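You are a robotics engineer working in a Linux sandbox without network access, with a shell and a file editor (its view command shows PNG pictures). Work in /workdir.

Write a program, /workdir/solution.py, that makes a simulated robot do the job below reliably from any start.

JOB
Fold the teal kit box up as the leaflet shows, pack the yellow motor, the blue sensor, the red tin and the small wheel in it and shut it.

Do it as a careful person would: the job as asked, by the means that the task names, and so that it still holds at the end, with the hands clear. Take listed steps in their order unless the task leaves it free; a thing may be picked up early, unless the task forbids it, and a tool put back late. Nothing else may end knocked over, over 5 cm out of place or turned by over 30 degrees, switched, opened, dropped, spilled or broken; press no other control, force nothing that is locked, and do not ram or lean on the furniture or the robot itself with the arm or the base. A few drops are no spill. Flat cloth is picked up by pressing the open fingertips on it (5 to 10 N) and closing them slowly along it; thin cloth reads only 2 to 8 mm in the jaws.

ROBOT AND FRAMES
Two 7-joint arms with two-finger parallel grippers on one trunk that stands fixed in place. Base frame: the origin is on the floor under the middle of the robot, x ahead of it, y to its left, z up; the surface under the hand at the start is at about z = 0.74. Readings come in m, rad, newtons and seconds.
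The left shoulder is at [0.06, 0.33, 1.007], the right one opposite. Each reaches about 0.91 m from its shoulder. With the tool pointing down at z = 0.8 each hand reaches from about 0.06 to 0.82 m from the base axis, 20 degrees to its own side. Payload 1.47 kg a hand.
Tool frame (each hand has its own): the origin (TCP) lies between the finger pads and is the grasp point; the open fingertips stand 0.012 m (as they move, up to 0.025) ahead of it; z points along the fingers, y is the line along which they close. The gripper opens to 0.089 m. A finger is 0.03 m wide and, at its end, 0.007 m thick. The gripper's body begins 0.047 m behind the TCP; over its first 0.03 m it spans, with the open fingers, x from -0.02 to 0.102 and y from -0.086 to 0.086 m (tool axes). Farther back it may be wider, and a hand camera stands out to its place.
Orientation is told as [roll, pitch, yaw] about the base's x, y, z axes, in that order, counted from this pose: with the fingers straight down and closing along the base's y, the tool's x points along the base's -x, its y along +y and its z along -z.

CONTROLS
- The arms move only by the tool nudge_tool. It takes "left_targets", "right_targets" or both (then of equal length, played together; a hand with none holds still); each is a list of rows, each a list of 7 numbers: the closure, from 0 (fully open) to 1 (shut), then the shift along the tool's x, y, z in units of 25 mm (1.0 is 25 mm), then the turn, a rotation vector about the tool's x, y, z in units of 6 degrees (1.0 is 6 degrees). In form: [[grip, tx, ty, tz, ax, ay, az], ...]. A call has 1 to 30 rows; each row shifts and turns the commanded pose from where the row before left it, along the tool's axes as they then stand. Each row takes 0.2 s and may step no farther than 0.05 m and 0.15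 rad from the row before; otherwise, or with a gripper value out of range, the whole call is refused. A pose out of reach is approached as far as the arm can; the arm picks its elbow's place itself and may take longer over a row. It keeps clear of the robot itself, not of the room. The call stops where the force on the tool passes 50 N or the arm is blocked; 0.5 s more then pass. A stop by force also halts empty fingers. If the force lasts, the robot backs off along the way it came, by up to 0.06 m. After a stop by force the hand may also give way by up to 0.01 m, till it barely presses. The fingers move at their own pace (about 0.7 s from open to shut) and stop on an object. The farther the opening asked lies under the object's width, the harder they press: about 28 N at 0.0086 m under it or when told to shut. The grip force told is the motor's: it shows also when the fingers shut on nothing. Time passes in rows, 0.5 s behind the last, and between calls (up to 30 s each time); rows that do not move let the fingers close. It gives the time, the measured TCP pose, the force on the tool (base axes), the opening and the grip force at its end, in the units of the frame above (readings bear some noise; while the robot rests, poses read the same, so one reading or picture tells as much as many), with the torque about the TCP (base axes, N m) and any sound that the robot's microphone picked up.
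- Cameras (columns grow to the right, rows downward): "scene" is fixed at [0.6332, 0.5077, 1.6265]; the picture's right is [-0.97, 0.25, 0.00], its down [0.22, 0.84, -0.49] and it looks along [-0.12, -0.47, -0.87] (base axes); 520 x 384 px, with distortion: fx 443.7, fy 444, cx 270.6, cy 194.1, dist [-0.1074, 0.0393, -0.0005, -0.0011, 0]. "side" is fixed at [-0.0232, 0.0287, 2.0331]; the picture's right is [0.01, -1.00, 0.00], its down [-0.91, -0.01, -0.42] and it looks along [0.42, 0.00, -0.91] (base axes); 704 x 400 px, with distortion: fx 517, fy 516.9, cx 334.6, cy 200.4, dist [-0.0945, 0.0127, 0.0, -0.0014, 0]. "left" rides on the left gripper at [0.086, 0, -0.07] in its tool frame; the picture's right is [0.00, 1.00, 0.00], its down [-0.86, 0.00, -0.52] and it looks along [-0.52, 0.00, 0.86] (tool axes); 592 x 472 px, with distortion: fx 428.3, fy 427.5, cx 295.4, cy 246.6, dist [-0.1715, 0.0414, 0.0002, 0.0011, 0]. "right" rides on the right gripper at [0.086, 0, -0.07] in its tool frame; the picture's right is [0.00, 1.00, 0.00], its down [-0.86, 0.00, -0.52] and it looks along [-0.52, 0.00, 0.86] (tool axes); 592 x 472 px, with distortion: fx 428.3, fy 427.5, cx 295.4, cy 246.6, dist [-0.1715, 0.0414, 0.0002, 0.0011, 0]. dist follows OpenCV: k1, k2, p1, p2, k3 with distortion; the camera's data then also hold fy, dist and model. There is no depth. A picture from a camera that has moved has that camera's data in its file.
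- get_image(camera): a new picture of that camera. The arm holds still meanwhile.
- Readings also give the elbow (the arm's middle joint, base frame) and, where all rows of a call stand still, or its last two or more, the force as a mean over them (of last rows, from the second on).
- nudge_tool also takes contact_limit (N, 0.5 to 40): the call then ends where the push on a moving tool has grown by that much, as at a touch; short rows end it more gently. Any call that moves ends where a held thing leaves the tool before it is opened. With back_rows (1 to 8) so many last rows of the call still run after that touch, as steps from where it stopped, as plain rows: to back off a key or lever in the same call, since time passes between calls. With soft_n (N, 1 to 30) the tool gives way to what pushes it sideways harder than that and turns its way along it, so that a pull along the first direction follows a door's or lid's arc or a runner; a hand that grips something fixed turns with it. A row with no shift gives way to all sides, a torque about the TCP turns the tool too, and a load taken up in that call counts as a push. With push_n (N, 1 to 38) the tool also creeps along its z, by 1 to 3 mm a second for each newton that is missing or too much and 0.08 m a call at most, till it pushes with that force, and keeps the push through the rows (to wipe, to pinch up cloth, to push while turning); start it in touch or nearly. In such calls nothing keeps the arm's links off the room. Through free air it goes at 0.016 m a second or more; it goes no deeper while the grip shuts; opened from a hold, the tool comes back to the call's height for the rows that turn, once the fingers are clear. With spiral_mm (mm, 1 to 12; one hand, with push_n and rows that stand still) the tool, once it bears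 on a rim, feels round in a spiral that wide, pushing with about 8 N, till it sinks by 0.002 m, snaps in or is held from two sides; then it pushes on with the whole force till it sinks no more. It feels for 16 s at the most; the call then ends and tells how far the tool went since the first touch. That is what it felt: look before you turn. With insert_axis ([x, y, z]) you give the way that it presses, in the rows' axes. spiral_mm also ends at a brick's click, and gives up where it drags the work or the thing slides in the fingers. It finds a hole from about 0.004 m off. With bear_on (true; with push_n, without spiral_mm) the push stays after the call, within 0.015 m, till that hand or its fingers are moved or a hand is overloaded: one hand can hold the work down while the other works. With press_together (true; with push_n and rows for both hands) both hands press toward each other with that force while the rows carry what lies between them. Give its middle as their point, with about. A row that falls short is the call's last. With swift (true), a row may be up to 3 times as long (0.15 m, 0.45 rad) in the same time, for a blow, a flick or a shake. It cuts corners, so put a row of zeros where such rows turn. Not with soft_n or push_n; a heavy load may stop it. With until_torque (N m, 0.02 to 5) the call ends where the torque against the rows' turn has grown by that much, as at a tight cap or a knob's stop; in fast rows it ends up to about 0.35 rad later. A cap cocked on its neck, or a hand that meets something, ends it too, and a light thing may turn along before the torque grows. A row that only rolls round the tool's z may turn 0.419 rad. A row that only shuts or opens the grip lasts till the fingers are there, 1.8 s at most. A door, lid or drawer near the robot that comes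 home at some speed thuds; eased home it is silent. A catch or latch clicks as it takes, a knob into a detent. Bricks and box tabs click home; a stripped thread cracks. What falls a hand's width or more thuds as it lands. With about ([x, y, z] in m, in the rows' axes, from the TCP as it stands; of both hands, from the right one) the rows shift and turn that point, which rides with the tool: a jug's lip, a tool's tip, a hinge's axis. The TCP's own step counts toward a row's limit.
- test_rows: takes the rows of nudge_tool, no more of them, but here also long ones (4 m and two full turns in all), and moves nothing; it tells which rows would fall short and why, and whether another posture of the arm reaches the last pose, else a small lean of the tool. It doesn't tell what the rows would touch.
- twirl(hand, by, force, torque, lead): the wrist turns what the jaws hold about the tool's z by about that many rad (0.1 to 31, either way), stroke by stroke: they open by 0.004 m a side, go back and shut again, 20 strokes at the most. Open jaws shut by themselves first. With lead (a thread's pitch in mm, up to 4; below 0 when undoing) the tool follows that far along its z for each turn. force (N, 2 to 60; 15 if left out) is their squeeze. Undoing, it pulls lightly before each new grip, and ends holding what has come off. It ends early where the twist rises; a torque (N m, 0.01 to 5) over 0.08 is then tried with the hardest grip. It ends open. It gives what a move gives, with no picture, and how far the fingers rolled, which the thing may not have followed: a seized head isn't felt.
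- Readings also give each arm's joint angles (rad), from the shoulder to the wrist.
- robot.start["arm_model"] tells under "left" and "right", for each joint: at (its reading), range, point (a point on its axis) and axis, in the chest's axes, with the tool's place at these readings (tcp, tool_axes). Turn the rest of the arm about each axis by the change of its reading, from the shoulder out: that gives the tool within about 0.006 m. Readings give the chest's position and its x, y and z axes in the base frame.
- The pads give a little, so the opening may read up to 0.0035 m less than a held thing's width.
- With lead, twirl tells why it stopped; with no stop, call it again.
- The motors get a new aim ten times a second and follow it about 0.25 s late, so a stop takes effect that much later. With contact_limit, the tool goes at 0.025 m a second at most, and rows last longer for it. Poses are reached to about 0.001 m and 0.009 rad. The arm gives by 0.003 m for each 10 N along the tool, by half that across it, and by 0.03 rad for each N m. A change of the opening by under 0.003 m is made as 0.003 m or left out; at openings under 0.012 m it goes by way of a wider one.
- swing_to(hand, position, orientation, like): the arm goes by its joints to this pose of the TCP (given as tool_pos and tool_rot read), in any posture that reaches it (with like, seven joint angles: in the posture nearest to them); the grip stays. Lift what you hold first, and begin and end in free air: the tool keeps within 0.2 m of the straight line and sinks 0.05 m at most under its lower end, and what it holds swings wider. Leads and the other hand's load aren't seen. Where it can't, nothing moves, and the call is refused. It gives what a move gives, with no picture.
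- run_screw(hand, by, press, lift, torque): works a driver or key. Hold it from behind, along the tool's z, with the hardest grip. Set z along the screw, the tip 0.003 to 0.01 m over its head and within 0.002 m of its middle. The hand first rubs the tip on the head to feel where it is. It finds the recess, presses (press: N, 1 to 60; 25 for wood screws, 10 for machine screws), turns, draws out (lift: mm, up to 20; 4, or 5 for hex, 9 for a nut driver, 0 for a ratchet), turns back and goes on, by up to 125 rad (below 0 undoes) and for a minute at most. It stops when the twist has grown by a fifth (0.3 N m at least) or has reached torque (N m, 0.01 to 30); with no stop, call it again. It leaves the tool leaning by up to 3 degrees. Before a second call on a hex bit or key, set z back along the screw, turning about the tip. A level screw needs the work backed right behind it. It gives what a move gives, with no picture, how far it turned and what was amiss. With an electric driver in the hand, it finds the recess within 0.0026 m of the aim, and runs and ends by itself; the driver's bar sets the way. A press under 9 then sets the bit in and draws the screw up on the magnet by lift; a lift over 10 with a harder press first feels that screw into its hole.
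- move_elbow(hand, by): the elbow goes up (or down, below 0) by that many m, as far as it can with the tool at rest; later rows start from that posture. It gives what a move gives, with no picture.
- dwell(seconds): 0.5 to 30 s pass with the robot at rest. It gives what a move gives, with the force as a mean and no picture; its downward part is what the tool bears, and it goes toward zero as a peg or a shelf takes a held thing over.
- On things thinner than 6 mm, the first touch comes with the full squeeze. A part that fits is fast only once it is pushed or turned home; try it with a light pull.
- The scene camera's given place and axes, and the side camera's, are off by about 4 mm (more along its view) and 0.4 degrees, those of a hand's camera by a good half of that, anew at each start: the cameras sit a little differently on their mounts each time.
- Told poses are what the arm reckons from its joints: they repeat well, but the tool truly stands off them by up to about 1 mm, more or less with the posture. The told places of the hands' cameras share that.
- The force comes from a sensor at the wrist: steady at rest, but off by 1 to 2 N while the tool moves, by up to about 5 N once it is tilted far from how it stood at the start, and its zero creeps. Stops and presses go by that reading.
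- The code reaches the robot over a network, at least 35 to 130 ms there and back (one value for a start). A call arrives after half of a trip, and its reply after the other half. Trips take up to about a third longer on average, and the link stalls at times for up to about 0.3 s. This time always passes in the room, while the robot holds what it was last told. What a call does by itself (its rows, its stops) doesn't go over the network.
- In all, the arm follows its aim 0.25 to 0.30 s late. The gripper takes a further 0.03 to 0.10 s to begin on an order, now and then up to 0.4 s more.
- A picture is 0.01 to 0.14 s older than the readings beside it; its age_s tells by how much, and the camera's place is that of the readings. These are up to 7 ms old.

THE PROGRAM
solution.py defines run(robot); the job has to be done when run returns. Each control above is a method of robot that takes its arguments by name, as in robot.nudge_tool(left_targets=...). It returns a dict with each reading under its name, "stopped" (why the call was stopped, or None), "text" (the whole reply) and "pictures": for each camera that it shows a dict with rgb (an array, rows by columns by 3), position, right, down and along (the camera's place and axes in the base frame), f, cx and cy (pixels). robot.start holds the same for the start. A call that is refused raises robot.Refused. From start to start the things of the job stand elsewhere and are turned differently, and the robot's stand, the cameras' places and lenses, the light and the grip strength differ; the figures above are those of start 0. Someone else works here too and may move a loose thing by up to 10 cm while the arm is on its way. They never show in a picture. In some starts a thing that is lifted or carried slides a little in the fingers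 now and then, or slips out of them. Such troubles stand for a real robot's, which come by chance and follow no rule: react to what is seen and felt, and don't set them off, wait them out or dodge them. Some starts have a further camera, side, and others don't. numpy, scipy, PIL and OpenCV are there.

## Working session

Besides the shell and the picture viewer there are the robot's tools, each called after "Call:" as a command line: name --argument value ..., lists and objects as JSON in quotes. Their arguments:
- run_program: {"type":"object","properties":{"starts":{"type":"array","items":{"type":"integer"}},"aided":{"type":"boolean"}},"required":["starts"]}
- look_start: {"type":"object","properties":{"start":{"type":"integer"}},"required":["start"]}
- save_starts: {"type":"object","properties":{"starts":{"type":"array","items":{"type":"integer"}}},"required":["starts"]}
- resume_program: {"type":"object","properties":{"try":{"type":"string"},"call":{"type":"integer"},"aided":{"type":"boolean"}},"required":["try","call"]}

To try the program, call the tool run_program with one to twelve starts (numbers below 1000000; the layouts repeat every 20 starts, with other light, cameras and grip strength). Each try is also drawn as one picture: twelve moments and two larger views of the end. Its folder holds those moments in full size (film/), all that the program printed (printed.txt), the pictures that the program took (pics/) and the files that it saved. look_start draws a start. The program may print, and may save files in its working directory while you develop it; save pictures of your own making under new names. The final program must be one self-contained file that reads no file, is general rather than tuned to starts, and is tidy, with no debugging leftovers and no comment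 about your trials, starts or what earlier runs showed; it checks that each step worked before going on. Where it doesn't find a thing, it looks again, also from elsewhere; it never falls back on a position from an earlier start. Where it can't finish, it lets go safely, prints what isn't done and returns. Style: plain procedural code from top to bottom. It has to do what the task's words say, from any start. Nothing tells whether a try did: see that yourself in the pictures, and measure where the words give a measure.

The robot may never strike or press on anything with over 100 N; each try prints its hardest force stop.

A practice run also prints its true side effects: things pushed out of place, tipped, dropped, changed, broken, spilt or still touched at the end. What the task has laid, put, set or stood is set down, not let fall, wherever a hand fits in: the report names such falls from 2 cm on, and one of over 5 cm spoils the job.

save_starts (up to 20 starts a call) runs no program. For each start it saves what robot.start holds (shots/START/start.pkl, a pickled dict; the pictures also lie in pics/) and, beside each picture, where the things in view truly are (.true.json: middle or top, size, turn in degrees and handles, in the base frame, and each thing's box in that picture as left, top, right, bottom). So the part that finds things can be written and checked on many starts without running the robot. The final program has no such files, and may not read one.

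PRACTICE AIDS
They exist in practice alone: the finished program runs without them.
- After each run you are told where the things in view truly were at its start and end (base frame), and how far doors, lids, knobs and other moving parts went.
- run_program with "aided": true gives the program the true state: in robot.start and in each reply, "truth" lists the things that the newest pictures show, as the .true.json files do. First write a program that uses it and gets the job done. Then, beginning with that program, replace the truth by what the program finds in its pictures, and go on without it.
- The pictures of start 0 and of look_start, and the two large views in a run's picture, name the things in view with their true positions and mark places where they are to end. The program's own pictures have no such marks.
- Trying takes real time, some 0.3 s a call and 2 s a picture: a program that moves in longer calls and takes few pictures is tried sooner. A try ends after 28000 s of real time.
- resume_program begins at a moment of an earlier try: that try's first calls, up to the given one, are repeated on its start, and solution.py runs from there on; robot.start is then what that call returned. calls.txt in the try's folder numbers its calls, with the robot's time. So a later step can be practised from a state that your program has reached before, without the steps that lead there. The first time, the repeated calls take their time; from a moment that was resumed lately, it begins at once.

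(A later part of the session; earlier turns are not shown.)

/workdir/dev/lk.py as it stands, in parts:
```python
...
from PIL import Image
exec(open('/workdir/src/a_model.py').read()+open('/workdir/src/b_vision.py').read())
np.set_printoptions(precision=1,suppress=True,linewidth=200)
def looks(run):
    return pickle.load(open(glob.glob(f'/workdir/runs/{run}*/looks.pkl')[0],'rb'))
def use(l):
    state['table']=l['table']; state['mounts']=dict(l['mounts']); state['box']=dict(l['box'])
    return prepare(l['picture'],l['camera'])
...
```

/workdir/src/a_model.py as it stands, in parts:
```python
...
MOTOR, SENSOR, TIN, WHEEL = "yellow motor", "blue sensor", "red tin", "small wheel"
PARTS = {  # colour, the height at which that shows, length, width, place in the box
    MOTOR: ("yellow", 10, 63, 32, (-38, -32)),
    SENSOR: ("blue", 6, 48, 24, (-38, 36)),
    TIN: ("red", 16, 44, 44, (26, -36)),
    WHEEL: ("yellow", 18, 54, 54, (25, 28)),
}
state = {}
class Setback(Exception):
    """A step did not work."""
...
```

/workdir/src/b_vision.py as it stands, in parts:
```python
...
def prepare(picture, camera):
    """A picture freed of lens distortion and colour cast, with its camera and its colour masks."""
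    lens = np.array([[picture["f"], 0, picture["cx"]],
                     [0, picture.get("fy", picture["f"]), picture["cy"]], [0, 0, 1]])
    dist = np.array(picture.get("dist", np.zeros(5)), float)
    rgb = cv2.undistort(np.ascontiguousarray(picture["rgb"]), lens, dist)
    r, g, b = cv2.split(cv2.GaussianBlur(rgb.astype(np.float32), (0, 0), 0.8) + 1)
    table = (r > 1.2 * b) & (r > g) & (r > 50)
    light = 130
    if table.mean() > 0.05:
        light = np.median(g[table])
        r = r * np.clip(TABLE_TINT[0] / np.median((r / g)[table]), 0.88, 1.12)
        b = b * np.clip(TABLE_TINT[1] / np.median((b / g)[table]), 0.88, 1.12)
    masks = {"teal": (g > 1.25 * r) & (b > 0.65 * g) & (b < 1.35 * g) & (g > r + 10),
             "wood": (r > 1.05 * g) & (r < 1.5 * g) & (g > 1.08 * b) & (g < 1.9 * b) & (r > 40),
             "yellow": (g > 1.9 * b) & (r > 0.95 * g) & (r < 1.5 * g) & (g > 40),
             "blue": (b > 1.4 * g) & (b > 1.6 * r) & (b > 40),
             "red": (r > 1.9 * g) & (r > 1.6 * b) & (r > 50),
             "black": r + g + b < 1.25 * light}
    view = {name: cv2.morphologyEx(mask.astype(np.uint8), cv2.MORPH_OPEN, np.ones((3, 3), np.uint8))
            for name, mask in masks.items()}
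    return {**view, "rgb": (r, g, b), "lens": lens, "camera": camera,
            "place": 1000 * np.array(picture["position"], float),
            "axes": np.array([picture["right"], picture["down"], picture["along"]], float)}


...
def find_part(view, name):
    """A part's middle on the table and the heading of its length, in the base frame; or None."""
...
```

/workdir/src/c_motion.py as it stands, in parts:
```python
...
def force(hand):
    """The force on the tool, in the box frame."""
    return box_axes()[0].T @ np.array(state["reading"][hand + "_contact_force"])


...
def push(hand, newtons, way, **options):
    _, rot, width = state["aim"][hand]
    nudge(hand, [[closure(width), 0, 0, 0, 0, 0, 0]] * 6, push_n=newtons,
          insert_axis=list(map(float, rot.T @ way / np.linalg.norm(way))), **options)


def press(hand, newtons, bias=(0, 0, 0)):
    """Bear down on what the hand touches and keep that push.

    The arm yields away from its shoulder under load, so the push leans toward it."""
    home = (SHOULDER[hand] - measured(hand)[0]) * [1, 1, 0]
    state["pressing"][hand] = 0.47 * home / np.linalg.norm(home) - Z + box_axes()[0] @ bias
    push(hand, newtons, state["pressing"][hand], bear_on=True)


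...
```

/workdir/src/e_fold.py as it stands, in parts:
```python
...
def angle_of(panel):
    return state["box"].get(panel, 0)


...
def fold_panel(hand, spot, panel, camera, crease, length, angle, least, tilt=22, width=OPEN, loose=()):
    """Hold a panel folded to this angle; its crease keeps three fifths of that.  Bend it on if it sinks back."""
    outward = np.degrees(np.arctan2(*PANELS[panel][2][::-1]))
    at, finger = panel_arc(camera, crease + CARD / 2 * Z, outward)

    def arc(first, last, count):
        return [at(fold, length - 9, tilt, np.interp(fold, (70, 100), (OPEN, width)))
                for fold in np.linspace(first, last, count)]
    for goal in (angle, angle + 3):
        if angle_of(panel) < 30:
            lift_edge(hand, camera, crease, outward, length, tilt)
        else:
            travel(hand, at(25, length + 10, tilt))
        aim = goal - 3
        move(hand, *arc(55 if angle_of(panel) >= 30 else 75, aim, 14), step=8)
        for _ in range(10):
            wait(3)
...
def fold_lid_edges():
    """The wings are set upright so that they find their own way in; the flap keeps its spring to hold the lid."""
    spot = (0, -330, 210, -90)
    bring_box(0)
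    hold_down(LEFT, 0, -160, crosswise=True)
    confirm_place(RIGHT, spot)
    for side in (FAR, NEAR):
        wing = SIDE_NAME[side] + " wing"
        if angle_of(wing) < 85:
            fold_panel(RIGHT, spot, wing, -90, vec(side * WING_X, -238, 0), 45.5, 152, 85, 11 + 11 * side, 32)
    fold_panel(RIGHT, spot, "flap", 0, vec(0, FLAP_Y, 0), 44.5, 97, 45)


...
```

```bash
cd /workdir && python3 - <<'EOF'
s=open('src/b_vision.py').read()
s=s.replace('''"black": r + g + b < 1.25 * light}''','''"black": (r + g + b < 1.25 * light) & (g < 1.25 * r)}''')
open('src/b_vision.py','w').write(s)
s=open('src/c_motion.py').read()
s=s.replace('''    push(hand, newtons, state["pressing"][hand], bear_on=True)
''','''    for share in (0.4, 0.75, 1):
        push(hand, share * newtons, state["pressing"][hand], bear_on=True)
    if force(hand)[2] < newtons / 2:
        raise Setback(f"the {hand} hand does not bear on the box")
''')
s=s.replace("Bear down on what the hand touches and keep that push.","Bear down by stages on what the hand touches and keep that push.")
open('src/c_motion.py','w').write(s)
s=open('src/e_fold.py').read()
s=s.replace("for goal in (angle, angle + 3):","for goal in (angle, angle + 1):")
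s=s.replace("if angle_of(wing) < 85:","if angle_of(wing) < 89.5:").replace("45.5, 152, 85, 11 + 11 * side, 32)","45.5, 156, 89.5, 11 + 11 * side, 32)")
open('src/e_fold.py','w').write(s)
EOF
cat > dev/t1.py <<'EOF'
exec(open('/workdir/dev/lk.py').read())
state['edge']=290
for run in ('047_start0','047_start6','047_start10'):
    for l in looks(run)[-21:-12]:
        v=use(l); s=''
        for n in PARTS:
            t=l['items'][n]; f=find_part(v,n)
            s+=' | '+('-' if f is None else '%s %s'%(f[0][:2]-np.array(t['centre'][:2])*1000, '%.0f'%((f[1]-t['yaw']+90)%180-90) if n in (MOTOR,SENSOR) else ''))
        print(run[4:],l['n'],s)
EOF
python3 dev/t1.py; python3 dev/mk.py; for s in 6 10; do sed -n '/== fold_sides/,/== fold_front_ears/p' runs/047_start$s/log.txt | grep -E "ns=|fs=|LOCATE" | cut -c1-150 | sed 's/fold_panel>//;s/fold_side>//'; done
```

```text
start0 342  | [-0.8 -1.6] -0 | [-0.5  0.5] 0 | - | -
start0 354  | [-1.9 -6.5] -0 | - | - | -
start0 360  | [-0.5 -6.2] 0 | - | - | -
start0 363  | [-1.  -8.5] -2 | [-1.1 -0.4] 1 | [-0.2 -0.2]  | [-0.8  0.6] 
start0 365  | [-1.6 -5.9] 1 | - | - | -
start0 367  | [ 2.5 -3. ] -2 | [-0.2  0.1] -0 | [-0.5  0. ]  | -
start0 369  | - | [-2.4 -1.6] -1 | [-0.2 -0.8]  | [-0.4 -0.4] 
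start0 371  | [ 0.  -6.5] -2 | [ 0.3 -0.6] 0 | [ 0.5 -0.5]  | [0.  0.5] 
start0 377  | [-1.5 -6.5] -2 | - | - | -
start6 351  | - | - | - | -
start6 357  | [-0.8 -1. ] 1 | [ -0.8 -10. ] -2 | [0.5 0. ]  | [-0.2 -0.9] 
start6 359  | [ 1.2 -1.2] -1 | [ 1.9 -2.3] -0 | - | -
start6 370  | - | - | - | -
start6 373  | - | [ 2.1 -2.3] -0 | - | -
start6 375  | [-1.5 -2.5] -3 | [ 0.2 -2.5] 1 | [0.5 0. ]  | [-0.2 -1.2] 
start6 377  | [ 1.6 -2.6] 0 | [ 2.1 -2.8] -0 | [0.4 2.3]  | -
start6 389  | [-1.5 -6.5] -2 | - | - | -
start6 395  | [-2. -8.] -2 | - | - | -
start10 326  | [-0.7 -2.2] -0 | [ 1.2 -1.6] -1 | - | -
start10 338  | [-1.5 -5.5] 0 | - | - | -
start10 344  | [-1.5 -5.5] 0 | - | - | -
start10 347  | [-2.  -2.5] 0 | [ 0.5 -0.6] 0 | [ 1.  -0.5]  | [ 0.5 -0.5] 
start10 349  | [-1.5 -5. ] 0 | - | - | -
start10 351  | [ 1. -4.] 0 | [ 1.4 -1. ] -1 | [ 0.8 -0.7]  | -
start10 353  | - | [-1.  -0.4] -1 | [0.5 0.5]  | [0.5 0. ] 
start10 355  | [-3.  3.] 0 | [-0. -1.] -0 | [0.  0.5]  | [ 0.  -0.5] 
start10 361  | [-1.5 -6.5] 0 | - | - | -
  LOCATE 27 100/0.000 err(-0.8,-1.0,-0.2) 
31 lift_edge>move r[102.4 -35.3   4. ] F[8.  1.7 0.6] o89 d(1,1,0.3) fs=2
34 lift_edge>move r[101.6 -35.6   9. ] F[ 9.5  2.2 -0.7] o89 d(1,1,0.0) fs=8
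37 lift_edge>move r[100.2 -35.7  15.5] F[12.1  1.6 -0.7] o89 d(0,1,-0.1) fs=15
40 lift_edge>move r[ 95.5 -35.9  24.8] F[13.9 -0.1  2.4] o89 d(-0,1,-0.4) fs=26
43 lift_edge>move r[ 75.6 -36.3  62.7] F[ 8.4 -1.5  7.5] o89 d(-0,1,-0.5) fs=61
44 move r[ 20.6 -35.1  45.2] F[ 5.5 -1.2  6.7] o90 d(-0,1,-0.5) fs=138 ffe=-6 fbe=-6
45 wait l[-27.8  14.6   8.5] F[-3.6 -2.2 42.1] o0 r[ 19.6 -35.4  44. ] F[ 4.7 -1.2  6. ] o90 d(-0,1,-0.5) fs=140 ffe=-12 fbe=-12
46 move r[ 19.5 -35.   41.3] F[7.  0.2 7.4] o90 d(-0,1,-0.5) fs=142 ffe=-16 fbe=-16
47 wait l[-27.8  14.6   8.4] F[-3.7 -2.2 41.9] o0 r[ 18.7 -35.3  40.7] F[5.9 0.3 7. ] o90 d(-0,1,-0.5) fs=144 ffe=-21 fbe=-21
48 move r[ 18.8 -34.9  38.9] F[ 8.  -0.7  8.4] o90 d(-0,1,-0.5) fs=145 ffe=-24 fbe=-24
49 wait l[-27.8  14.7   8.4] F[-3.8 -2.2 42. ] o0 r[ 17.9 -34.8  38.5] F[ 7.5 -0.5  8.2] o90 d(-0,1,-0.5) fs=147 ffe=-28 fbe=-28
51 wait l[-27.8  14.7   8.4] F[-3.7 -2.2 42.1] o0 r[ 17.6 -35.1  36. ] F[ 6.9 -0.5  8.7] o90 d(-0,1,-0.5) fs=149 ffe=-38 fbe=-38
53 wait l[-27.9  14.7   8.4] F[-3.8 -2.1 42.3] o0 r[ 17.  -35.1  35.3] F[ 6.5 -0.1  7.7] o90 d(-0,1,-0.5) fs=151 ffe=-45 fbe=-45
54 wait l[-28.   14.8   8.4] F[-4.  -1.8 42.2] o0 r[ 15.7 -35.   34.4] F[5.2 0.1 6.4] o90 d(-0,1,-0.6) fs=153 ffe=-54 fbe=-54
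55 move r[ 77.8 -35.3  53.5] F[0.2 0.6 0. ] o89 d(-0,1,-0.6) fs=92 ffe=-29 fbe=-29
  LOCATE 58 112/0.000 err(-0.7,-1.0,0.0) fs 91/92 ffe -29/-29 fbe -30/-29
67 bring_box>slide_box>move l[94.1 -0.  30.2] F[ 0.1 -0.3  0.3] o3 d(0,-0,0.0) fs=90
  LOCATE 71 250/0.000 err(-0.8,-2.3,-0.1) 
  LOCATE 78 169/0.000 err(-0.0,-2.1,0.0) 
86 lift_edge>move l[-102.    34.8    4.9] F[-9.8 -0.2 -0.7] o89 d(0,2,-0.2) ns=3
89 lift_edge>move l[-100.2   35.1    9.1] F[-12.5   0.3  -0.4] o89 d(1,2,-0.3) ns=8
92 lift_edge>move l[-96.8  35.5  16.6] F[-15.3   2.6   0.4] o89 d(3,1,-0.7) ns=17
93 lift_edge>move l[-74.5  34.6  61.6] F[-12.9   6.3  14.1] o89 d(4,1,-0.8) ns=59
94 move l[-18.2  33.9  43.5] F[-6.6  1.1  7. ] o90 d(4,1,-0.8) ns=139 nfe=-8 nbe=-8
95 wait l[-16.8  34.   43.2] F[-4.9  0.3  6. ] o90 r[ 32.4 -15.    8.5] F[ 4.4  2.9 36.3] o0 d(4,1,-0.8) ns=141 nfe=-13 nbe=-13
96 move l[-16.9  34.   40.4] F[-7.5  1.4  7.6] o90 d(4,1,-0.8) ns=143 nfe=-19 nbe=-18
97 wait l[-16.   34.   40.2] F[-6.6  0.7  6.9] o90 r[ 32.5 -15.1   8.5] F[ 4.6  2.7 36.6] o0 d(4,1,-0.8) ns=145 nfe=-24 nbe=-24
99 wait l[-15.7  33.6  37.8] F[-6.8  1.2  7.5] o90 r[ 32.6 -15.2   8.5] F[ 4.5  2.7 36.3] o0 d(4,1,-0.8) ns=147 nfe=-28 nbe=-28
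101 move l[-77.5  35.9  54. ] F[ 0.1 -0.2  0.5] o89 d(4,-0,-0.8) ns=88 nfe=-13 nbe=-13
  LOCATE 104 146/0.001 err(0.4,-1.7,-0.1) ns 88/88 nfe -13/-13 nbe -8/-13
107 move l[-17.7  34.2  41.1] F[-8.2  2.3  9. ] o89 d(-1,2,-0.0) ns=146 nfe=-25 nbe=-25
109 move l[-17.3  33.9  38.5] F[-9.2  2.6  9.7] o90 d(-1,2,-0.0) ns=149 nfe=-36 nbe=-36
110 wait l[-15.1  33.9  37.8] F[-5.7  1.5  7.4] o89 r[ 28.1 -13.3   8.5] F[ 4.   2.1 36.7] o0 d(-1,2,-0.0) ns=152 nfe=-49 nbe=-49
111 move l[-14.9  34.1  36.1] F[-6.4  2.3  7.8] o89 d(-1,2,-0.0) ns=154 nfe=-55 nbe=-55
112 wait l[-13.5  34.1  35.8] F[-4.6  1.4  6.7] o89 r[ 28.1 -13.3   8.5] F[ 4.   1.9 36.5] o0 d(-1,2,-0.0) ns=156 nfe=-62 nbe=-62
114 move l[-79.1  35.2  53.7] F[ 0.1 -0.3  0.1] o89 d(-1,2,-0.0) ns=94 nfe=-36 nbe=-36
  LOCATE 117 173/0.001 err(0.4,-1.6,-0.0) ns 94/94 nfe -36/-36 nbe -37/-36
  LOCATE 27 111/0.000 err(0.8,-1.4,-0.4) 
34 lift_edge>move l[102.3  35.1   3.5] F[ 9.5  0.6 -0.4] o89 d(-1,1,0.1) fs=2
35 lift_edge>move l[101.7  35.5   8.6] F[ 9.7 -0.3 -1.1] o89 d(-1,1,0.1) fs=7
38 lift_edge>move l[100.1  35.4  14. ] F[12.4  0.3 -1.1] o89 d(-1,1,0.4) fs=13
41 lift_edge>move l[96.3 35.7 23. ] F[15.   2.2  1.9] o89 d(-2,1,0.5) fs=24
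42 lift_edge>move l[76.4 35.1 62.3] F[8.8 5.  8.6] o89 d(-2,0,0.5) fs=60
43 move l[20.  33.3 45.1] F[5.8 1.3 6.3] o90 d(-2,0,0.5) fs=139 ffe=-6 fbe=-6
44 wait l[19.  33.3 44.4] F[4.8 0.6 5.7] o90 r[-26.8 -15.2   7.9] F[-3.2  3.3 42. ] o0 d(-2,0,0.5) fs=140 ffe=-12 fbe=-12
45 move l[19.3 33.5 41.3] F[6.8 1.  6.9] o90 d(-2,0,0.5) fs=143 ffe=-17 fbe=-17
47 move l[18.2 33.5 38.7] F[7.3 1.5 8.3] o90 d(-2,0,0.6) fs=146 ffe=-25 fbe=-25
49 move l[18.  33.2 37. ] F[ 7.3  3.8 10.4] o90 d(-2,0,0.6) fs=148 ffe=-30 fbe=-30
50 wait l[16.7 33.2 36.4] F[6.  1.6 7.9] o90 r[-26.9 -15.4   7.8] F[-3.6  3.  42.2] o0 d(-2,-0,0.7) fs=150 ffe=-41 fbe=-41
51 wait l[15.5 33.3 35.4] F[5.2 0.9 6.1] o90 r[-26.9 -15.5   7.8] F[-3.6  2.9 42.3] o0 d(-2,-0,0.7) fs=152 ffe=-49 fbe=-49
52 move l[78.5 35.  54.3] F[-0.4  0.3 -0.3] o89 d(-2,-0,0.7) fs=91 ffe=-26 fbe=-26
  LOCATE 55 108/0.000 err(1.1,-1.3,-0.1) fs 91/91 ffe -27/-26 fbe -26/-26
  LOCATE 68 251/0.000 err(1.1,-0.6,-0.0) 
  LOCATE 75 165/0.000 err(1.4,-1.2,0.0) 
82 lift_edge>move l[-102.2   36.2    5. ] F[-9.1  1.6 -0.5] o89 d(-0,1,-0.0) ns=3
85 lift_edge>move l[-100.4   36.3    9.8] F[-11.6   1.7  -0.6] o89 d(1,1,-0.0) ns=9
88 lift_edge>move l[-96.4  36.7  16.7] F[-15.8   4.1   0.7] o89 d(3,0,-0.5) ns=17
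89 lift_edge>move l[-74.8  35.5  60.9] F[-13.4   8.2  14.1] o89 d(4,0,-0.7) ns=59
90 move l[-17.6  34.2  43.8] F[-6.8  2.5  7.4] o90 d(4,-0,-0.7) ns=140 nfe=-8 nbe=-8
91 wait l[-16.9  34.1  42.7] F[-5.5  1.7  6.5] o90 r[ 35.6 -14.9   8.3] F[ 3.1  1.2 38.2] o0 d(4,-0,-0.7) ns=141 nfe=-14 nbe=-14
92 move l[-16.6  34.   40.9] F[-8.3  2.1  8.1] o90 d(4,-0,-0.7) ns=143 nfe=-18 nbe=-18
93 wait l[-15.5  34.1  40.4] F[-6.8  1.2  7.2] o90 r[ 35.6 -14.9   8.3] F[ 3.2  1.  38. ] o0 d(4,-0,-0.7) ns=145 nfe=-24 nbe=-24
95 wait l[-15.3  34.   38.3] F[-7.8  2.   7.7] o90 r[ 35.7 -15.    8.3] F[ 3.4  1.  38. ] o0 d(4,-0,-0.7) ns=147
98 wait l[-14.3  33.9  37.1] F[-7.   1.4  6.9] o90 r[ 36.  -15.2   8.3] F[ 3.7  0.8 37.7] o0 d(4,-0,-0.8) ns=149 nfe=-37 nbe=-37
99 move l[-77.9  36.2  52.7] F[-0.1  0.2  0.2] o88 d(4,-0,-0.8) ns=89 nfe=-19 nbe=-19
  LOCATE 102 152/0.000 err(1.1,-1.1,0.0) ns 89/89 nfe -19/-19 nbe -20/-19
```

Call:
run_program --starts '[5,9,13,14]' --aided true

```text
start 5: the program ran to its end; ended at 1117 s after 448 calls; force stops 0; side effects: none; picture: runs/048_start5/film.png
truly, at the start (base frame, m): teal kit box middle [0.42, -0.041, 0.741], turned -175.0 degrees; yellow motor middle [0.288, 0.277, 0.749], turned -110.0 degrees; teal kit box inside top [0.42, -0.043, 0.743], turned -175.0 degrees; blue sensor middle [0.345, 0.223, 0.749], turned -89.0 degrees; red tin middle [0.409, 0.237, 0.749], turned -113.0 degrees; small wheel middle [0.538, 0.296, 0.749], turned -53.0 degrees; teal kit box left side middle [0.54, -0.032, 0.741], turned to 0.0 degrees (shut 90.0, open 0.0); teal kit box front wall middle [0.411, 0.066, 0.741], turned to -0.0 degrees (shut 90.0, open 0.0); teal kit box left front ear middle [0.531, 0.076, 0.741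], turned to -0.0 degrees (shut 90.0, open 0.0); teal kit box back wall middle [0.429, -0.149, 0.741], turned to -0.0 degrees (shut 90.0, open 0.0); teal kit box wall top middle [0.409, 0.096, 0.741], turned to -0.0 degrees (shut 90.0, open 0.0); box leaflet middle [0.709, -0.062, 0.873], turned -101.0 degrees; teal kit box left back ear middle [0.549, -0.139, 0.741], turned to 0.0 degrees (shut 90.0, open 0.0); teal kit box inner wall middle [0.406, 0.126, 0.741], turned to -0.0 degrees (shut 90.0, open 0.0); teal kit box right side middle [0.3, -0.051, 0.741], turned to 0.0 degrees (shut 90.0, open 0.0); teal kit box right front ear middle [0.291, 0.056, 0.741], turned to -0.0 degrees (shut 90.0, open 0.0)
truly, at the end (base frame, m): teal kit box middle [0.37, 0.003, 0.741], turned -180.0 degrees; yellow motor middle [0.332, -0.028, 0.752], turned -90.0 degrees; teal kit box inside top [0.37, 0.001, 0.743], turned -180.0 degrees; blue sensor middle [0.331, 0.039, 0.752], turned -90.0 degrees; red tin middle [0.397, -0.032, 0.752], turned -113.0 degrees; small wheel middle [0.394, 0.031, 0.752], turned -53.0 degrees; teal kit box wall top middle [0.369, 0.081, 0.795], turned to 87.7 degrees (shut 90.0, open 0.0); teal kit box front wall middle [0.369, 0.085, 0.768], turned to 89.5 degrees (shut 90.0, open 0.0); teal kit box back wall middle [0.37, -0.08, 0.768], turned to 87.8 degrees (shut 90.0, open 0.0); teal kit box left front ear middle [0.433, 0.082, 0.768], turned to 89.6 degrees (shut 90.0, open 0.0); teal kit box inner wall middle [0.369, 0.078, 0.769], turned to 91.7 degrees (shut 90.0, open 0.0); teal kit box left back ear middle [0.435, -0.075, 0.768], turned to 89.5 degrees (shut 90.0, open 0.0); teal kit box lid flap middle [0.369, 0.073, 0.767], turned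 to 85.2 degrees (shut 90.0, open 0.0); teal kit box right front ear middle [0.305, 0.081, 0.767], turned to 89.6 degrees (shut 90.0, open 0.0); teal kit box right back ear middle [0.306, -0.076, 0.767], turned to 89.6 degrees (shut 90.0, open 0.0); teal kit box lid middle [0.37, -0.004, 0.792], turned to 94.4 degrees (shut 90.0, open 0.0)
truly, parts that move: teal kit box left side turns from 90 (shut) to 0 (open) degrees: 0 at the start, 0 to 150.8 on the way, 90.5 at the end; teal kit box front wall turns from 90 (shut) to 0 (open) degrees: -0 at the start, -0.1 to 90.7 on the way, 89.5 at the end; teal kit box left front ear turns from 90 (shut) to 0 (open) degrees: -0 at the start, -44.5 to 157.9 on the way, 89.6 at the end; teal kit box back wall turns from 90 (shut) to 0 (open) degrees: -0 at the start, -0.3 to 90.6 on the way, 87.8 at the end; teal kit box wall top turns from 90 (shut) to 0 (open) degrees: -0 at the start, -0 to 92.4 on the way, 87.7 at the end; teal kit box left back ear turns from 90 (shut) to 0 (open) degrees: 0 at the start, -44.5 to 162.5 on the way, 89.5 at the end; teal kit box inner wall turns from 90 (shut) to 0 (open) degrees: -0 at the start, -0 to 131.9 on the way, 91.7 at the end; teal kit box right side turns from 90 (shut) to 0 (open) degrees: 0 at the start, 0 to 155.5 on the way, 91.2 at the end
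The box is folded, packed and shut.

start 9: the program ran to its end; ended at 1082 s after 442 calls; force stops 0; side effects: none; picture: runs/048_start9/film.png
truly, at the start (base frame, m): teal kit box middle [0.366, -0.103, 0.741], turned -169.0 degrees; yellow motor middle [0.293, 0.255, 0.749], turned -68.0 degrees; teal kit box inside top [0.367, -0.105, 0.743], turned -169.0 degrees; blue sensor middle [0.353, 0.171, 0.749], turned -102.0 degrees; red tin middle [0.418, 0.232, 0.749], turned -112.0 degrees; small wheel middle [0.525, 0.25, 0.749], turned -112.0 degrees; teal kit box left side middle [0.485, -0.079, 0.741], turned to 0.0 degrees (shut 90.0, open 0.0); teal kit box left front ear middle [0.463, 0.026, 0.741], turned to -0.0 degrees (shut 90.0, open 0.0); teal kit box left back ear middle [0.506, -0.185, 0.741], turned to 0.0 degrees (shut 90.0, open 0.0); teal kit box front wall middle [0.345, 0.003, 0.741], turned to -0.0 degrees (shut 90.0, open 0.0); teal kit box wall top middle [0.339, 0.032, 0.741], turned to -0.0 degrees (shut 90.0, open 0.0); box leaflet middle [0.708, -0.08, 0.873], turned -91.0 degrees; teal kit box back wall middle [0.388, -0.209, 0.741], turned to -0.0 degrees (shut 90.0, open 0.0); teal kit box inner wall middle [0.333, 0.061, 0.741], turned to -0.0 degrees (shut 90.0, open 0.0); teal kit box right side middle [0.248, -0.127, 0.741], turned to 0.0 degrees (shut 90.0, open 0.0); teal kit box right front ear middle [0.227, -0.022, 0.741], turned to -0.0 degrees (shut 90.0, open 0.0)
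truly, at the end (base frame, m): teal kit box middle [0.364, 0.004, 0.741], turned -178.0 degrees; yellow motor middle [0.326, -0.027, 0.752], turned -89.0 degrees; teal kit box inside top [0.364, 0.002, 0.743], turned -178.0 degrees; blue sensor middle [0.327, 0.04, 0.752], turned -89.0 degrees; red tin middle [0.392, -0.031, 0.752], turned -113.0 degrees; teal kit box wall top middle [0.362, 0.082, 0.795], turned to 88.4 degrees (shut 90.0, open 0.0); teal kit box front wall middle [0.362, 0.086, 0.768], turned to 89.5 degrees (shut 90.0, open 0.0); teal kit box left front ear middle [0.426, 0.084, 0.767], turned to 89.6 degrees (shut 90.0, open 0.0); teal kit box back wall middle [0.367, -0.079, 0.768], turned to 87.8 degrees (shut 90.0, open 0.0); teal kit box inner wall middle [0.362, 0.079, 0.769], turned to 91.0 degrees (shut 90.0, open 0.0); teal kit box left back ear middle [0.431, -0.072, 0.767], turned to 89.5 degrees (shut 90.0, open 0.0); teal kit box lid flap middle [0.362, 0.074, 0.766], turned to 84.9 degrees (shut 90.0, open 0.0); teal kit box right front ear middle [0.297, 0.08, 0.767], turned to 89.6 degrees (shut 90.0, open 0.0); teal kit box right back ear middle [0.303, -0.076, 0.767], turned to 89.5 degrees (shut 90.0, open 0.0); teal kit box lid middle [0.364, -0.003, 0.791], turned to 94.6 degrees (shut 90.0, open 0.0); teal kit box left side middle [0.458, 0.007, 0.768], turned to 91.1 degrees (shut 90.0, open 0.0)
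truly, parts that move: teal kit box left side turns from 90 (shut) to 0 (open) degrees: 0 at the start, 0 to 153.9 on the way, 91.1 at the end; teal kit box left front ear turns from 90 (shut) to 0 (open) degrees: -0 at the start, -55.8 to 157.9 on the way, 89.6 at the end; teal kit box left back ear turns from 90 (shut) to 0 (open) degrees: 0 at the start, -55.8 to 159.1 on the way, 89.5 at the end; teal kit box front wall turns from 90 (shut) to 0 (open) degrees: -0 at the start, -0.1 to 90.6 on the way, 89.5 at the end; teal kit box wall top turns from 90 (shut) to 0 (open) degrees: -0 at the start, -0 to 93.6 on the way, 88.4 at the end; teal kit box back wall turns from 90 (shut) to 0 (open) degrees: -0 at the start, -1.3 to 90.5 on the way, 87.8 at the end; teal kit box inner wall turns from 90 (shut) to 0 (open) degrees: -0 at the start, -0 to 135.8 on the way, 91 at the end; teal kit box right side turns from 90 (shut) to 0 (open) degrees: 0 at the start, 0 to 154.1 on the way, 91 at the end
The box is folded, packed and shut.

start 13: the program ran to its end; ended at 1066 s after 465 calls; force stops 3, the hardest at 60 N; side effects: none; picture: runs/048_start13/film.png
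truly, at the start (base frame, m): teal kit box middle [0.441, 0.039, 0.741], turned 179.0 degrees; yellow motor middle [0.321, 0.273, 0.749], turned -61.0 degrees; teal kit box inside top [0.441, 0.037, 0.743], turned 179.0 degrees; blue sensor middle [0.409, 0.283, 0.749], turned -80.0 degrees; red tin middle [0.482, 0.338, 0.749], turned -111.0 degrees; small wheel middle [0.576, 0.325, 0.749], turned -59.0 degrees; teal kit box right side middle [0.32, 0.04, 0.741], turned to 0.0 degrees (shut 90.0, open 0.0); teal kit box back wall middle [0.44, -0.069, 0.741], turned to -0.0 degrees (shut 90.0, open 0.0); teal kit box right back ear middle [0.319, -0.068, 0.741], turned to 0.0 degrees (shut 90.0, open 0.0); teal kit box front wall middle [0.442, 0.147, 0.741], turned to -0.0 degrees (shut 90.0, open 0.0); teal kit box right front ear middle [0.321, 0.147, 0.741], turned to -0.0 degrees (shut 90.0, open 0.0); teal kit box wall top middle [0.442, 0.177, 0.741], turned to -0.0 degrees (shut 90.0, open 0.0); teal kit box left side middle [0.561, 0.038, 0.741], turned to 0.0 degrees (shut 90.0, open 0.0); teal kit box inner wall middle [0.442, 0.206, 0.741], turned to -0.0 degrees (shut 90.0, open 0.0); teal kit box left back ear middle [0.56, -0.07, 0.741], turned to 0.0 degrees (shut 90.0, open 0.0); teal kit box left front ear middle [0.562, 0.145, 0.741], turned to -0.0 degrees (shut 90.0, open 0.0)
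truly, at the end (base frame, m): teal kit box middle [0.431, -0.084, 0.742], turned -177.0 degrees; yellow motor middle [0.321, 0.273, 0.749], turned -61.0 degrees; teal kit box inside top [0.431, -0.086, 0.743], turned -177.0 degrees; blue sensor middle [0.409, 0.283, 0.749], turned -80.0 degrees; red tin middle [0.482, 0.338, 0.749], turned -111.0 degrees; small wheel middle [0.576, 0.325, 0.749], turned -59.0 degrees; teal kit box lid middle [0.44, -0.295, 0.741], turned to 0.0 degrees (shut 90.0, open 0.0); teal kit box lid flap middle [0.445, -0.394, 0.742], turned to 0.1 degrees (shut 90.0, open 0.0); teal kit box right lid wing middle [0.331, -0.303, 0.742], turned to 0.1 degrees (shut 90.0, open 0.0); teal kit box right back ear middle [0.328, -0.193, 0.768], turned to -29.7 degrees (shut 90.0, open 0.0); teal kit box back wall middle [0.436, -0.192, 0.742], turned to -0.0 degrees (shut 90.0, open 0.0); teal kit box left lid wing middle [0.55, -0.294, 0.742], turned to 0.0 degrees (shut 90.0, open 0.0); teal kit box left back ear middle [0.541, -0.184, 0.768], turned to -24.5 degrees (shut 90.0, open 0.0); teal kit box right side middle [0.337, -0.088, 0.768], turned to 91.0 degrees (shut 90.0, open 0.0); teal kit box left side middle [0.524, -0.08, 0.768], turned to 90.8 degrees (shut 90.0, open 0.0); teal kit box wall top middle [0.425, 0.036, 0.781], turned to 35.8 degrees (shut 90.0, open 0.0)
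truly, parts that move: teal kit box right side turns from 90 (shut) to 0 (open) degrees: 0 at the start, 0 to 153.8 on the way, 91 at the end; teal kit box back wall turns from 90 (shut) to 0 (open) degrees: -0 at the start, -1.2 to 0.4 on the way, -0 at the end; teal kit box right back ear turns from 90 (shut) to 0 (open) degrees: 0 at the start, -55.6 to 0.1 on the way, -29.7 at the end; teal kit box front wall turns from 90 (shut) to 0 (open) degrees: -0 at the start, -0.1 to 90.6 on the way, 43.5 at the end; teal kit box right front ear turns from 90 (shut) to 0 (open) degrees: -0 at the start, -55.6 to 159 on the way, 93.6 at the end; teal kit box wall top turns from 90 (shut) to 0 (open) degrees: -0 at the start, -0.1 to 67.7 on the way, 35.8 at the end; teal kit box left side turns from 90 (shut) to 0 (open) degrees: 0 at the start, 0 to 151.5 on the way, 90.8 at the end; teal kit box inner wall turns from 90 (shut) to 0 (open) degrees: -0 at the start, -0 to 136.5 on the way, 74 at the end
42 fold_sides the left hand was stopped: stopped in row 6 (right hand): the force on the tool passed its limit at 50 N (the 
177 fold_front_ears the left hand did not reach its place
217 fold_front_ears the left hand did not reach its place
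257 fold_front_ears the left hand did not reach its place
341 lock_front_wall the left hand was stopped: stopped in row 2 (right hand): the force on the tool passed its limit at 60 N (the 
381 lock_front_wall the tabs did not click into their slots
424 lock_front_wall the left hand was stopped: stopped in row 1 (right hand): the force on the tool passed its limit at 58 N (the 
456 lock_front_wall the right hand does not bear on the box
Not done: lock the inner wall; fold the back ears in; fold the lid's wings and flap; raise the back wall; pack the yellow motor; pack the blue sensor; pack the red tin; pack the small wheel; shut the lid

start 14: the program ran to its end; ended at 1108 s after 454 calls; force stops 0; side effects: none; picture: runs/048_start14/film.png
truly, at the start (base frame, m): teal kit box middle [0.498, -0.1, 0.741], turned 155.0 degrees; yellow motor middle [0.355, 0.174, 0.749], turned -110.0 degrees; teal kit box inside top [0.497, -0.101, 0.743], turned 155.0 degrees; blue sensor middle [0.447, 0.217, 0.749], turned -95.0 degrees; red tin middle [0.509, 0.182, 0.749], turned -116.0 degrees; small wheel middle [0.595, 0.257, 0.749], turned -85.0 degrees; teal kit box back wall middle [0.453, -0.198, 0.741], turned to -0.0 degrees (shut 90.0, open 0.0); teal kit box right back ear middle [0.343, -0.147, 0.741], turned to 0.0 degrees (shut 90.0, open 0.0); teal kit box right side middle [0.388, -0.05, 0.741], turned to 0.0 degrees (shut 90.0, open 0.0); teal kit box lid middle [0.41, -0.292, 0.741], turned to 0.0 degrees (shut 90.0, open 0.0); teal kit box left back ear middle [0.562, -0.248, 0.741], turned to 0.0 degrees (shut 90.0, open 0.0); teal kit box right lid wing middle [0.308, -0.249, 0.741], turned to 0.0 degrees (shut 90.0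, open 0.0); teal kit box left side middle [0.607, -0.15, 0.741], turned to 0.0 degrees (shut 90.0, open 0.0); teal kit box front wall middle [0.543, -0.001, 0.741], turned to -0.0 degrees (shut 90.0, open 0.0); teal kit box left lid wing middle [0.508, -0.341, 0.741], turned to 0.0 degrees (shut 90.0, open 0.0); teal kit box right front ear middle [0.433, 0.048, 0.741], turned to -0.0 degrees (shut 90.0, open 0.0)
truly, at the end (base frame, m): teal kit box middle [0.468, 0.002, 0.741], turned -179.0 degrees; yellow motor middle [0.43, -0.029, 0.752], turned -89.0 degrees; teal kit box inside top [0.468, 0.0, 0.743], turned -179.0 degrees; blue sensor middle [0.428, 0.039, 0.752], turned -88.0 degrees; red tin middle [0.496, -0.034, 0.752], turned -116.0 degrees; small wheel middle [0.491, 0.03, 0.752], turned -86.0 degrees; teal kit box wall top middle [0.466, 0.081, 0.795], turned to 87.0 degrees (shut 90.0, open 0.0); teal kit box right front ear middle [0.401, 0.079, 0.768], turned to 89.6 degrees (shut 90.0, open 0.0); teal kit box right back ear middle [0.405, -0.078, 0.768], turned to 89.5 degrees (shut 90.0, open 0.0); teal kit box front wall middle [0.466, 0.084, 0.768], turned to 89.5 degrees (shut 90.0, open 0.0); teal kit box back wall middle [0.47, -0.08, 0.768], turned to 87.8 degrees (shut 90.0, open 0.0); teal kit box inner wall middle [0.466, 0.077, 0.769], turned to 92.3 degrees (shut 90.0, open 0.0); teal kit box lid flap middle [0.466, 0.072, 0.766], turned to 85.1 degrees (shut 90.0, open 0.0); teal kit box left front ear middle [0.53, 0.082, 0.767], turned to 89.6 degrees (shut 90.0, open 0.0); teal kit box left back ear middle [0.534, -0.075, 0.767], turned to 89.9 degrees (shut 90.0, open 0.0); teal kit box lid middle [0.468, -0.005, 0.791],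 turned to 94.6 degrees (shut 90.0, open 0.0)
truly, parts that move: teal kit box back wall turns from 90 (shut) to 0 (open) degrees: -0 at the start, -0.2 to 90.6 on the way, 87.8 at the end; teal kit box right back ear turns from 90 (shut) to 0 (open) degrees: 0 at the start, -34.8 to 155.5 on the way, 89.5 at the end; teal kit box right side turns from 90 (shut) to 0 (open) degrees: 0 at the start, 0 to 148.3 on the way, 89.9 at the end; teal kit box lid turns from 90 (shut) to 0 (open) degrees: 0 at the start, -0.4 to 94.6 on the way, 94.6 at the end; teal kit box left back ear turns from 90 (shut) to 0 (open) degrees: 0 at the start, -52.2 to 161.7 on the way, 89.9 at the end; teal kit box right lid wing turns from 90 (shut) to 0 (open) degrees: 0 at the start, 0 to 153.8 on the way, 91.9 at the end; teal kit box left side turns from 90 (shut) to 0 (open) degrees: 0 at the start, 0 to 152.9 on the way, 91 at the end; teal kit box front wall turns from 90 (shut) to 0 (open) degrees: -0 at the start, -0.1 to 90.6 on the way, 89.5 at the end
The box is folded, packed and shut.
```

```bash
cd /workdir; L=runs/048_start13/log.txt; grep -B7 -A1 "^42 " $L | cut -c1-230; grep -E "LOCATE|SETBACK|==" $L | cut -c1-130 | head -40
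```

```text
35 fold_panel>lift_edge>move l[-102.4   35.6    0.7] F[-11.2   1.5   6.8] o89 d(-0,0,-0.2)
36 fold_panel>lift_edge>move l[-101.6   35.5    4.8] F[-8.7 -0.4 -0.7] o89 d(-0,0,-0.2) ns=4
37 fold_panel>lift_edge>move l[-101.6   35.8    3.7] F[-12.4   0.5   0.1] o89 d(-0,1,-0.2)
38 fold_panel>lift_edge>move l[-100.2   36.     9.5] F[-12.2   0.2  -1. ] o89 d(1,1,-0.2) ns=9
39 fold_panel>lift_edge>move l[-99.7  36.6   8.9] F[-14.4   1.4  -0.2] o89 d(1,1,-0.5)
40 fold_panel>lift_edge>move l[-99.3  36.7   8.6] F[-14.6   1.6   0.3] o89 d(2,1,-0.7)
41 fold_panel>lift_edge>move l[-96.2  37.2  16.2] F[-15.4   3.2   0.4] o89 d(3,0,-0.7) ns=17
42 fold_panel>lift_edge>move l[-90.5  36.   24.5] F[-0.   0.2  0.2] o89
   | stopped in row 6 (right hand): the force on the tool passed its limit at 50 N (the readings are from after the stop); the commanded pose is now the measured one d(6,-0,-1.5) ns=6
== survey
== fold_sides
  LOCATE 29 148/0.000 err(0.3,-0.5,0.2) 
  SETBACK the left hand was stopped: stopped in row 6 (right hand): the force on the tool passed its limit at 50 N (the readings a
  LOCATE 50 244/0.000 err(0.7,-0.4,0.2) ns 5/6 fs -0/0
  LOCATE 59 147/0.000 err(0.2,-0.7,0.0) 
  LOCATE 84 142/0.001 err(1.1,-0.4,-0.0) ns 88/88 nfe -16/-15 nbe -17/-15
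  LOCATE 97 146/0.000 err(1.1,-0.7,-0.1) ns 91/92 nfe -31/-30 nbe -31/-30
  LOCATE 110 228/0.000 err(1.0,-0.2,0.0) 
  LOCATE 119 145/0.000 err(0.6,0.2,-0.0) 
  LOCATE 151 159/0.000 err(0.1,0.3,0.0) fs 90/90 ffe -25/-25 fbe -26/-25
== fold_front_ears
  LOCATE 163 191/0.002 err(0.2,-0.1,0.2) 
  SETBACK the left hand did not reach its place
  LOCATE 188 156/0.024 err(1.3,-0.6,0.3) 
  LOCATE 203 114/0.026 err(0.8,-0.6,0.1) 
  SETBACK the left hand did not reach its place
  LOCATE 228 155/0.025 err(0.4,-0.5,0.5) 
  LOCATE 243 113/0.027 err(0.8,-0.4,0.2) 
  SETBACK the left hand did not reach its place
  LOCATE 268 153/0.025 err(1.2,-0.9,-0.5) 
  LOCATE 283 111/0.027 err(0.8,-0.6,0.2) 
  LOCATE 307 168/0.000 err(0.7,-0.5,0.1) ns 92/92 fs 91/91
== raise_front_wall
  LOCATE 326 110/0.012 err(1.5,-0.0,0.2) front 35/36 rim 1/1 inner 30/28
== lock_front_wall
  SETBACK the left hand was stopped: stopped in row 2 (right hand): the force on the tool passed its limit at 60 N (the readings a
  LOCATE 349 189/0.002 err(0.7,0.2,-0.1) front 54/52 rim -16/36 inner 32/74
  LOCATE 358 123/0.002 err(0.6,-0.3,-0.1) 
  SETBACK the tabs did not click into their slots
  LOCATE 389 189/0.002 err(0.6,0.6,0.0) front 54/48 rim -15/34 inner 34/74
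  LOCATE 399 210/0.000 err(-0.4,2.5,0.3) 
  LOCATE 408 126/0.004 err(-0.3,3.1,0.2) 
  SETBACK the left hand was stopped: stopped in row 1 (right hand): the force on the tool passed its limit at 58 N (the readings a
  LOCATE 433 192/0.001 err(-0.1,-0.0,0.1) front 43/41 rim -8/36 inner 40/74
  LOCATE 442 130/0.003 err(0.3,-1.6,0.0) 
  SETBACK the right hand does not bear on the box
  LOCATE 464 235/0.000 err(0.3,0.1,0.1) front 40/44 rim 169/36 inner -76/74
```

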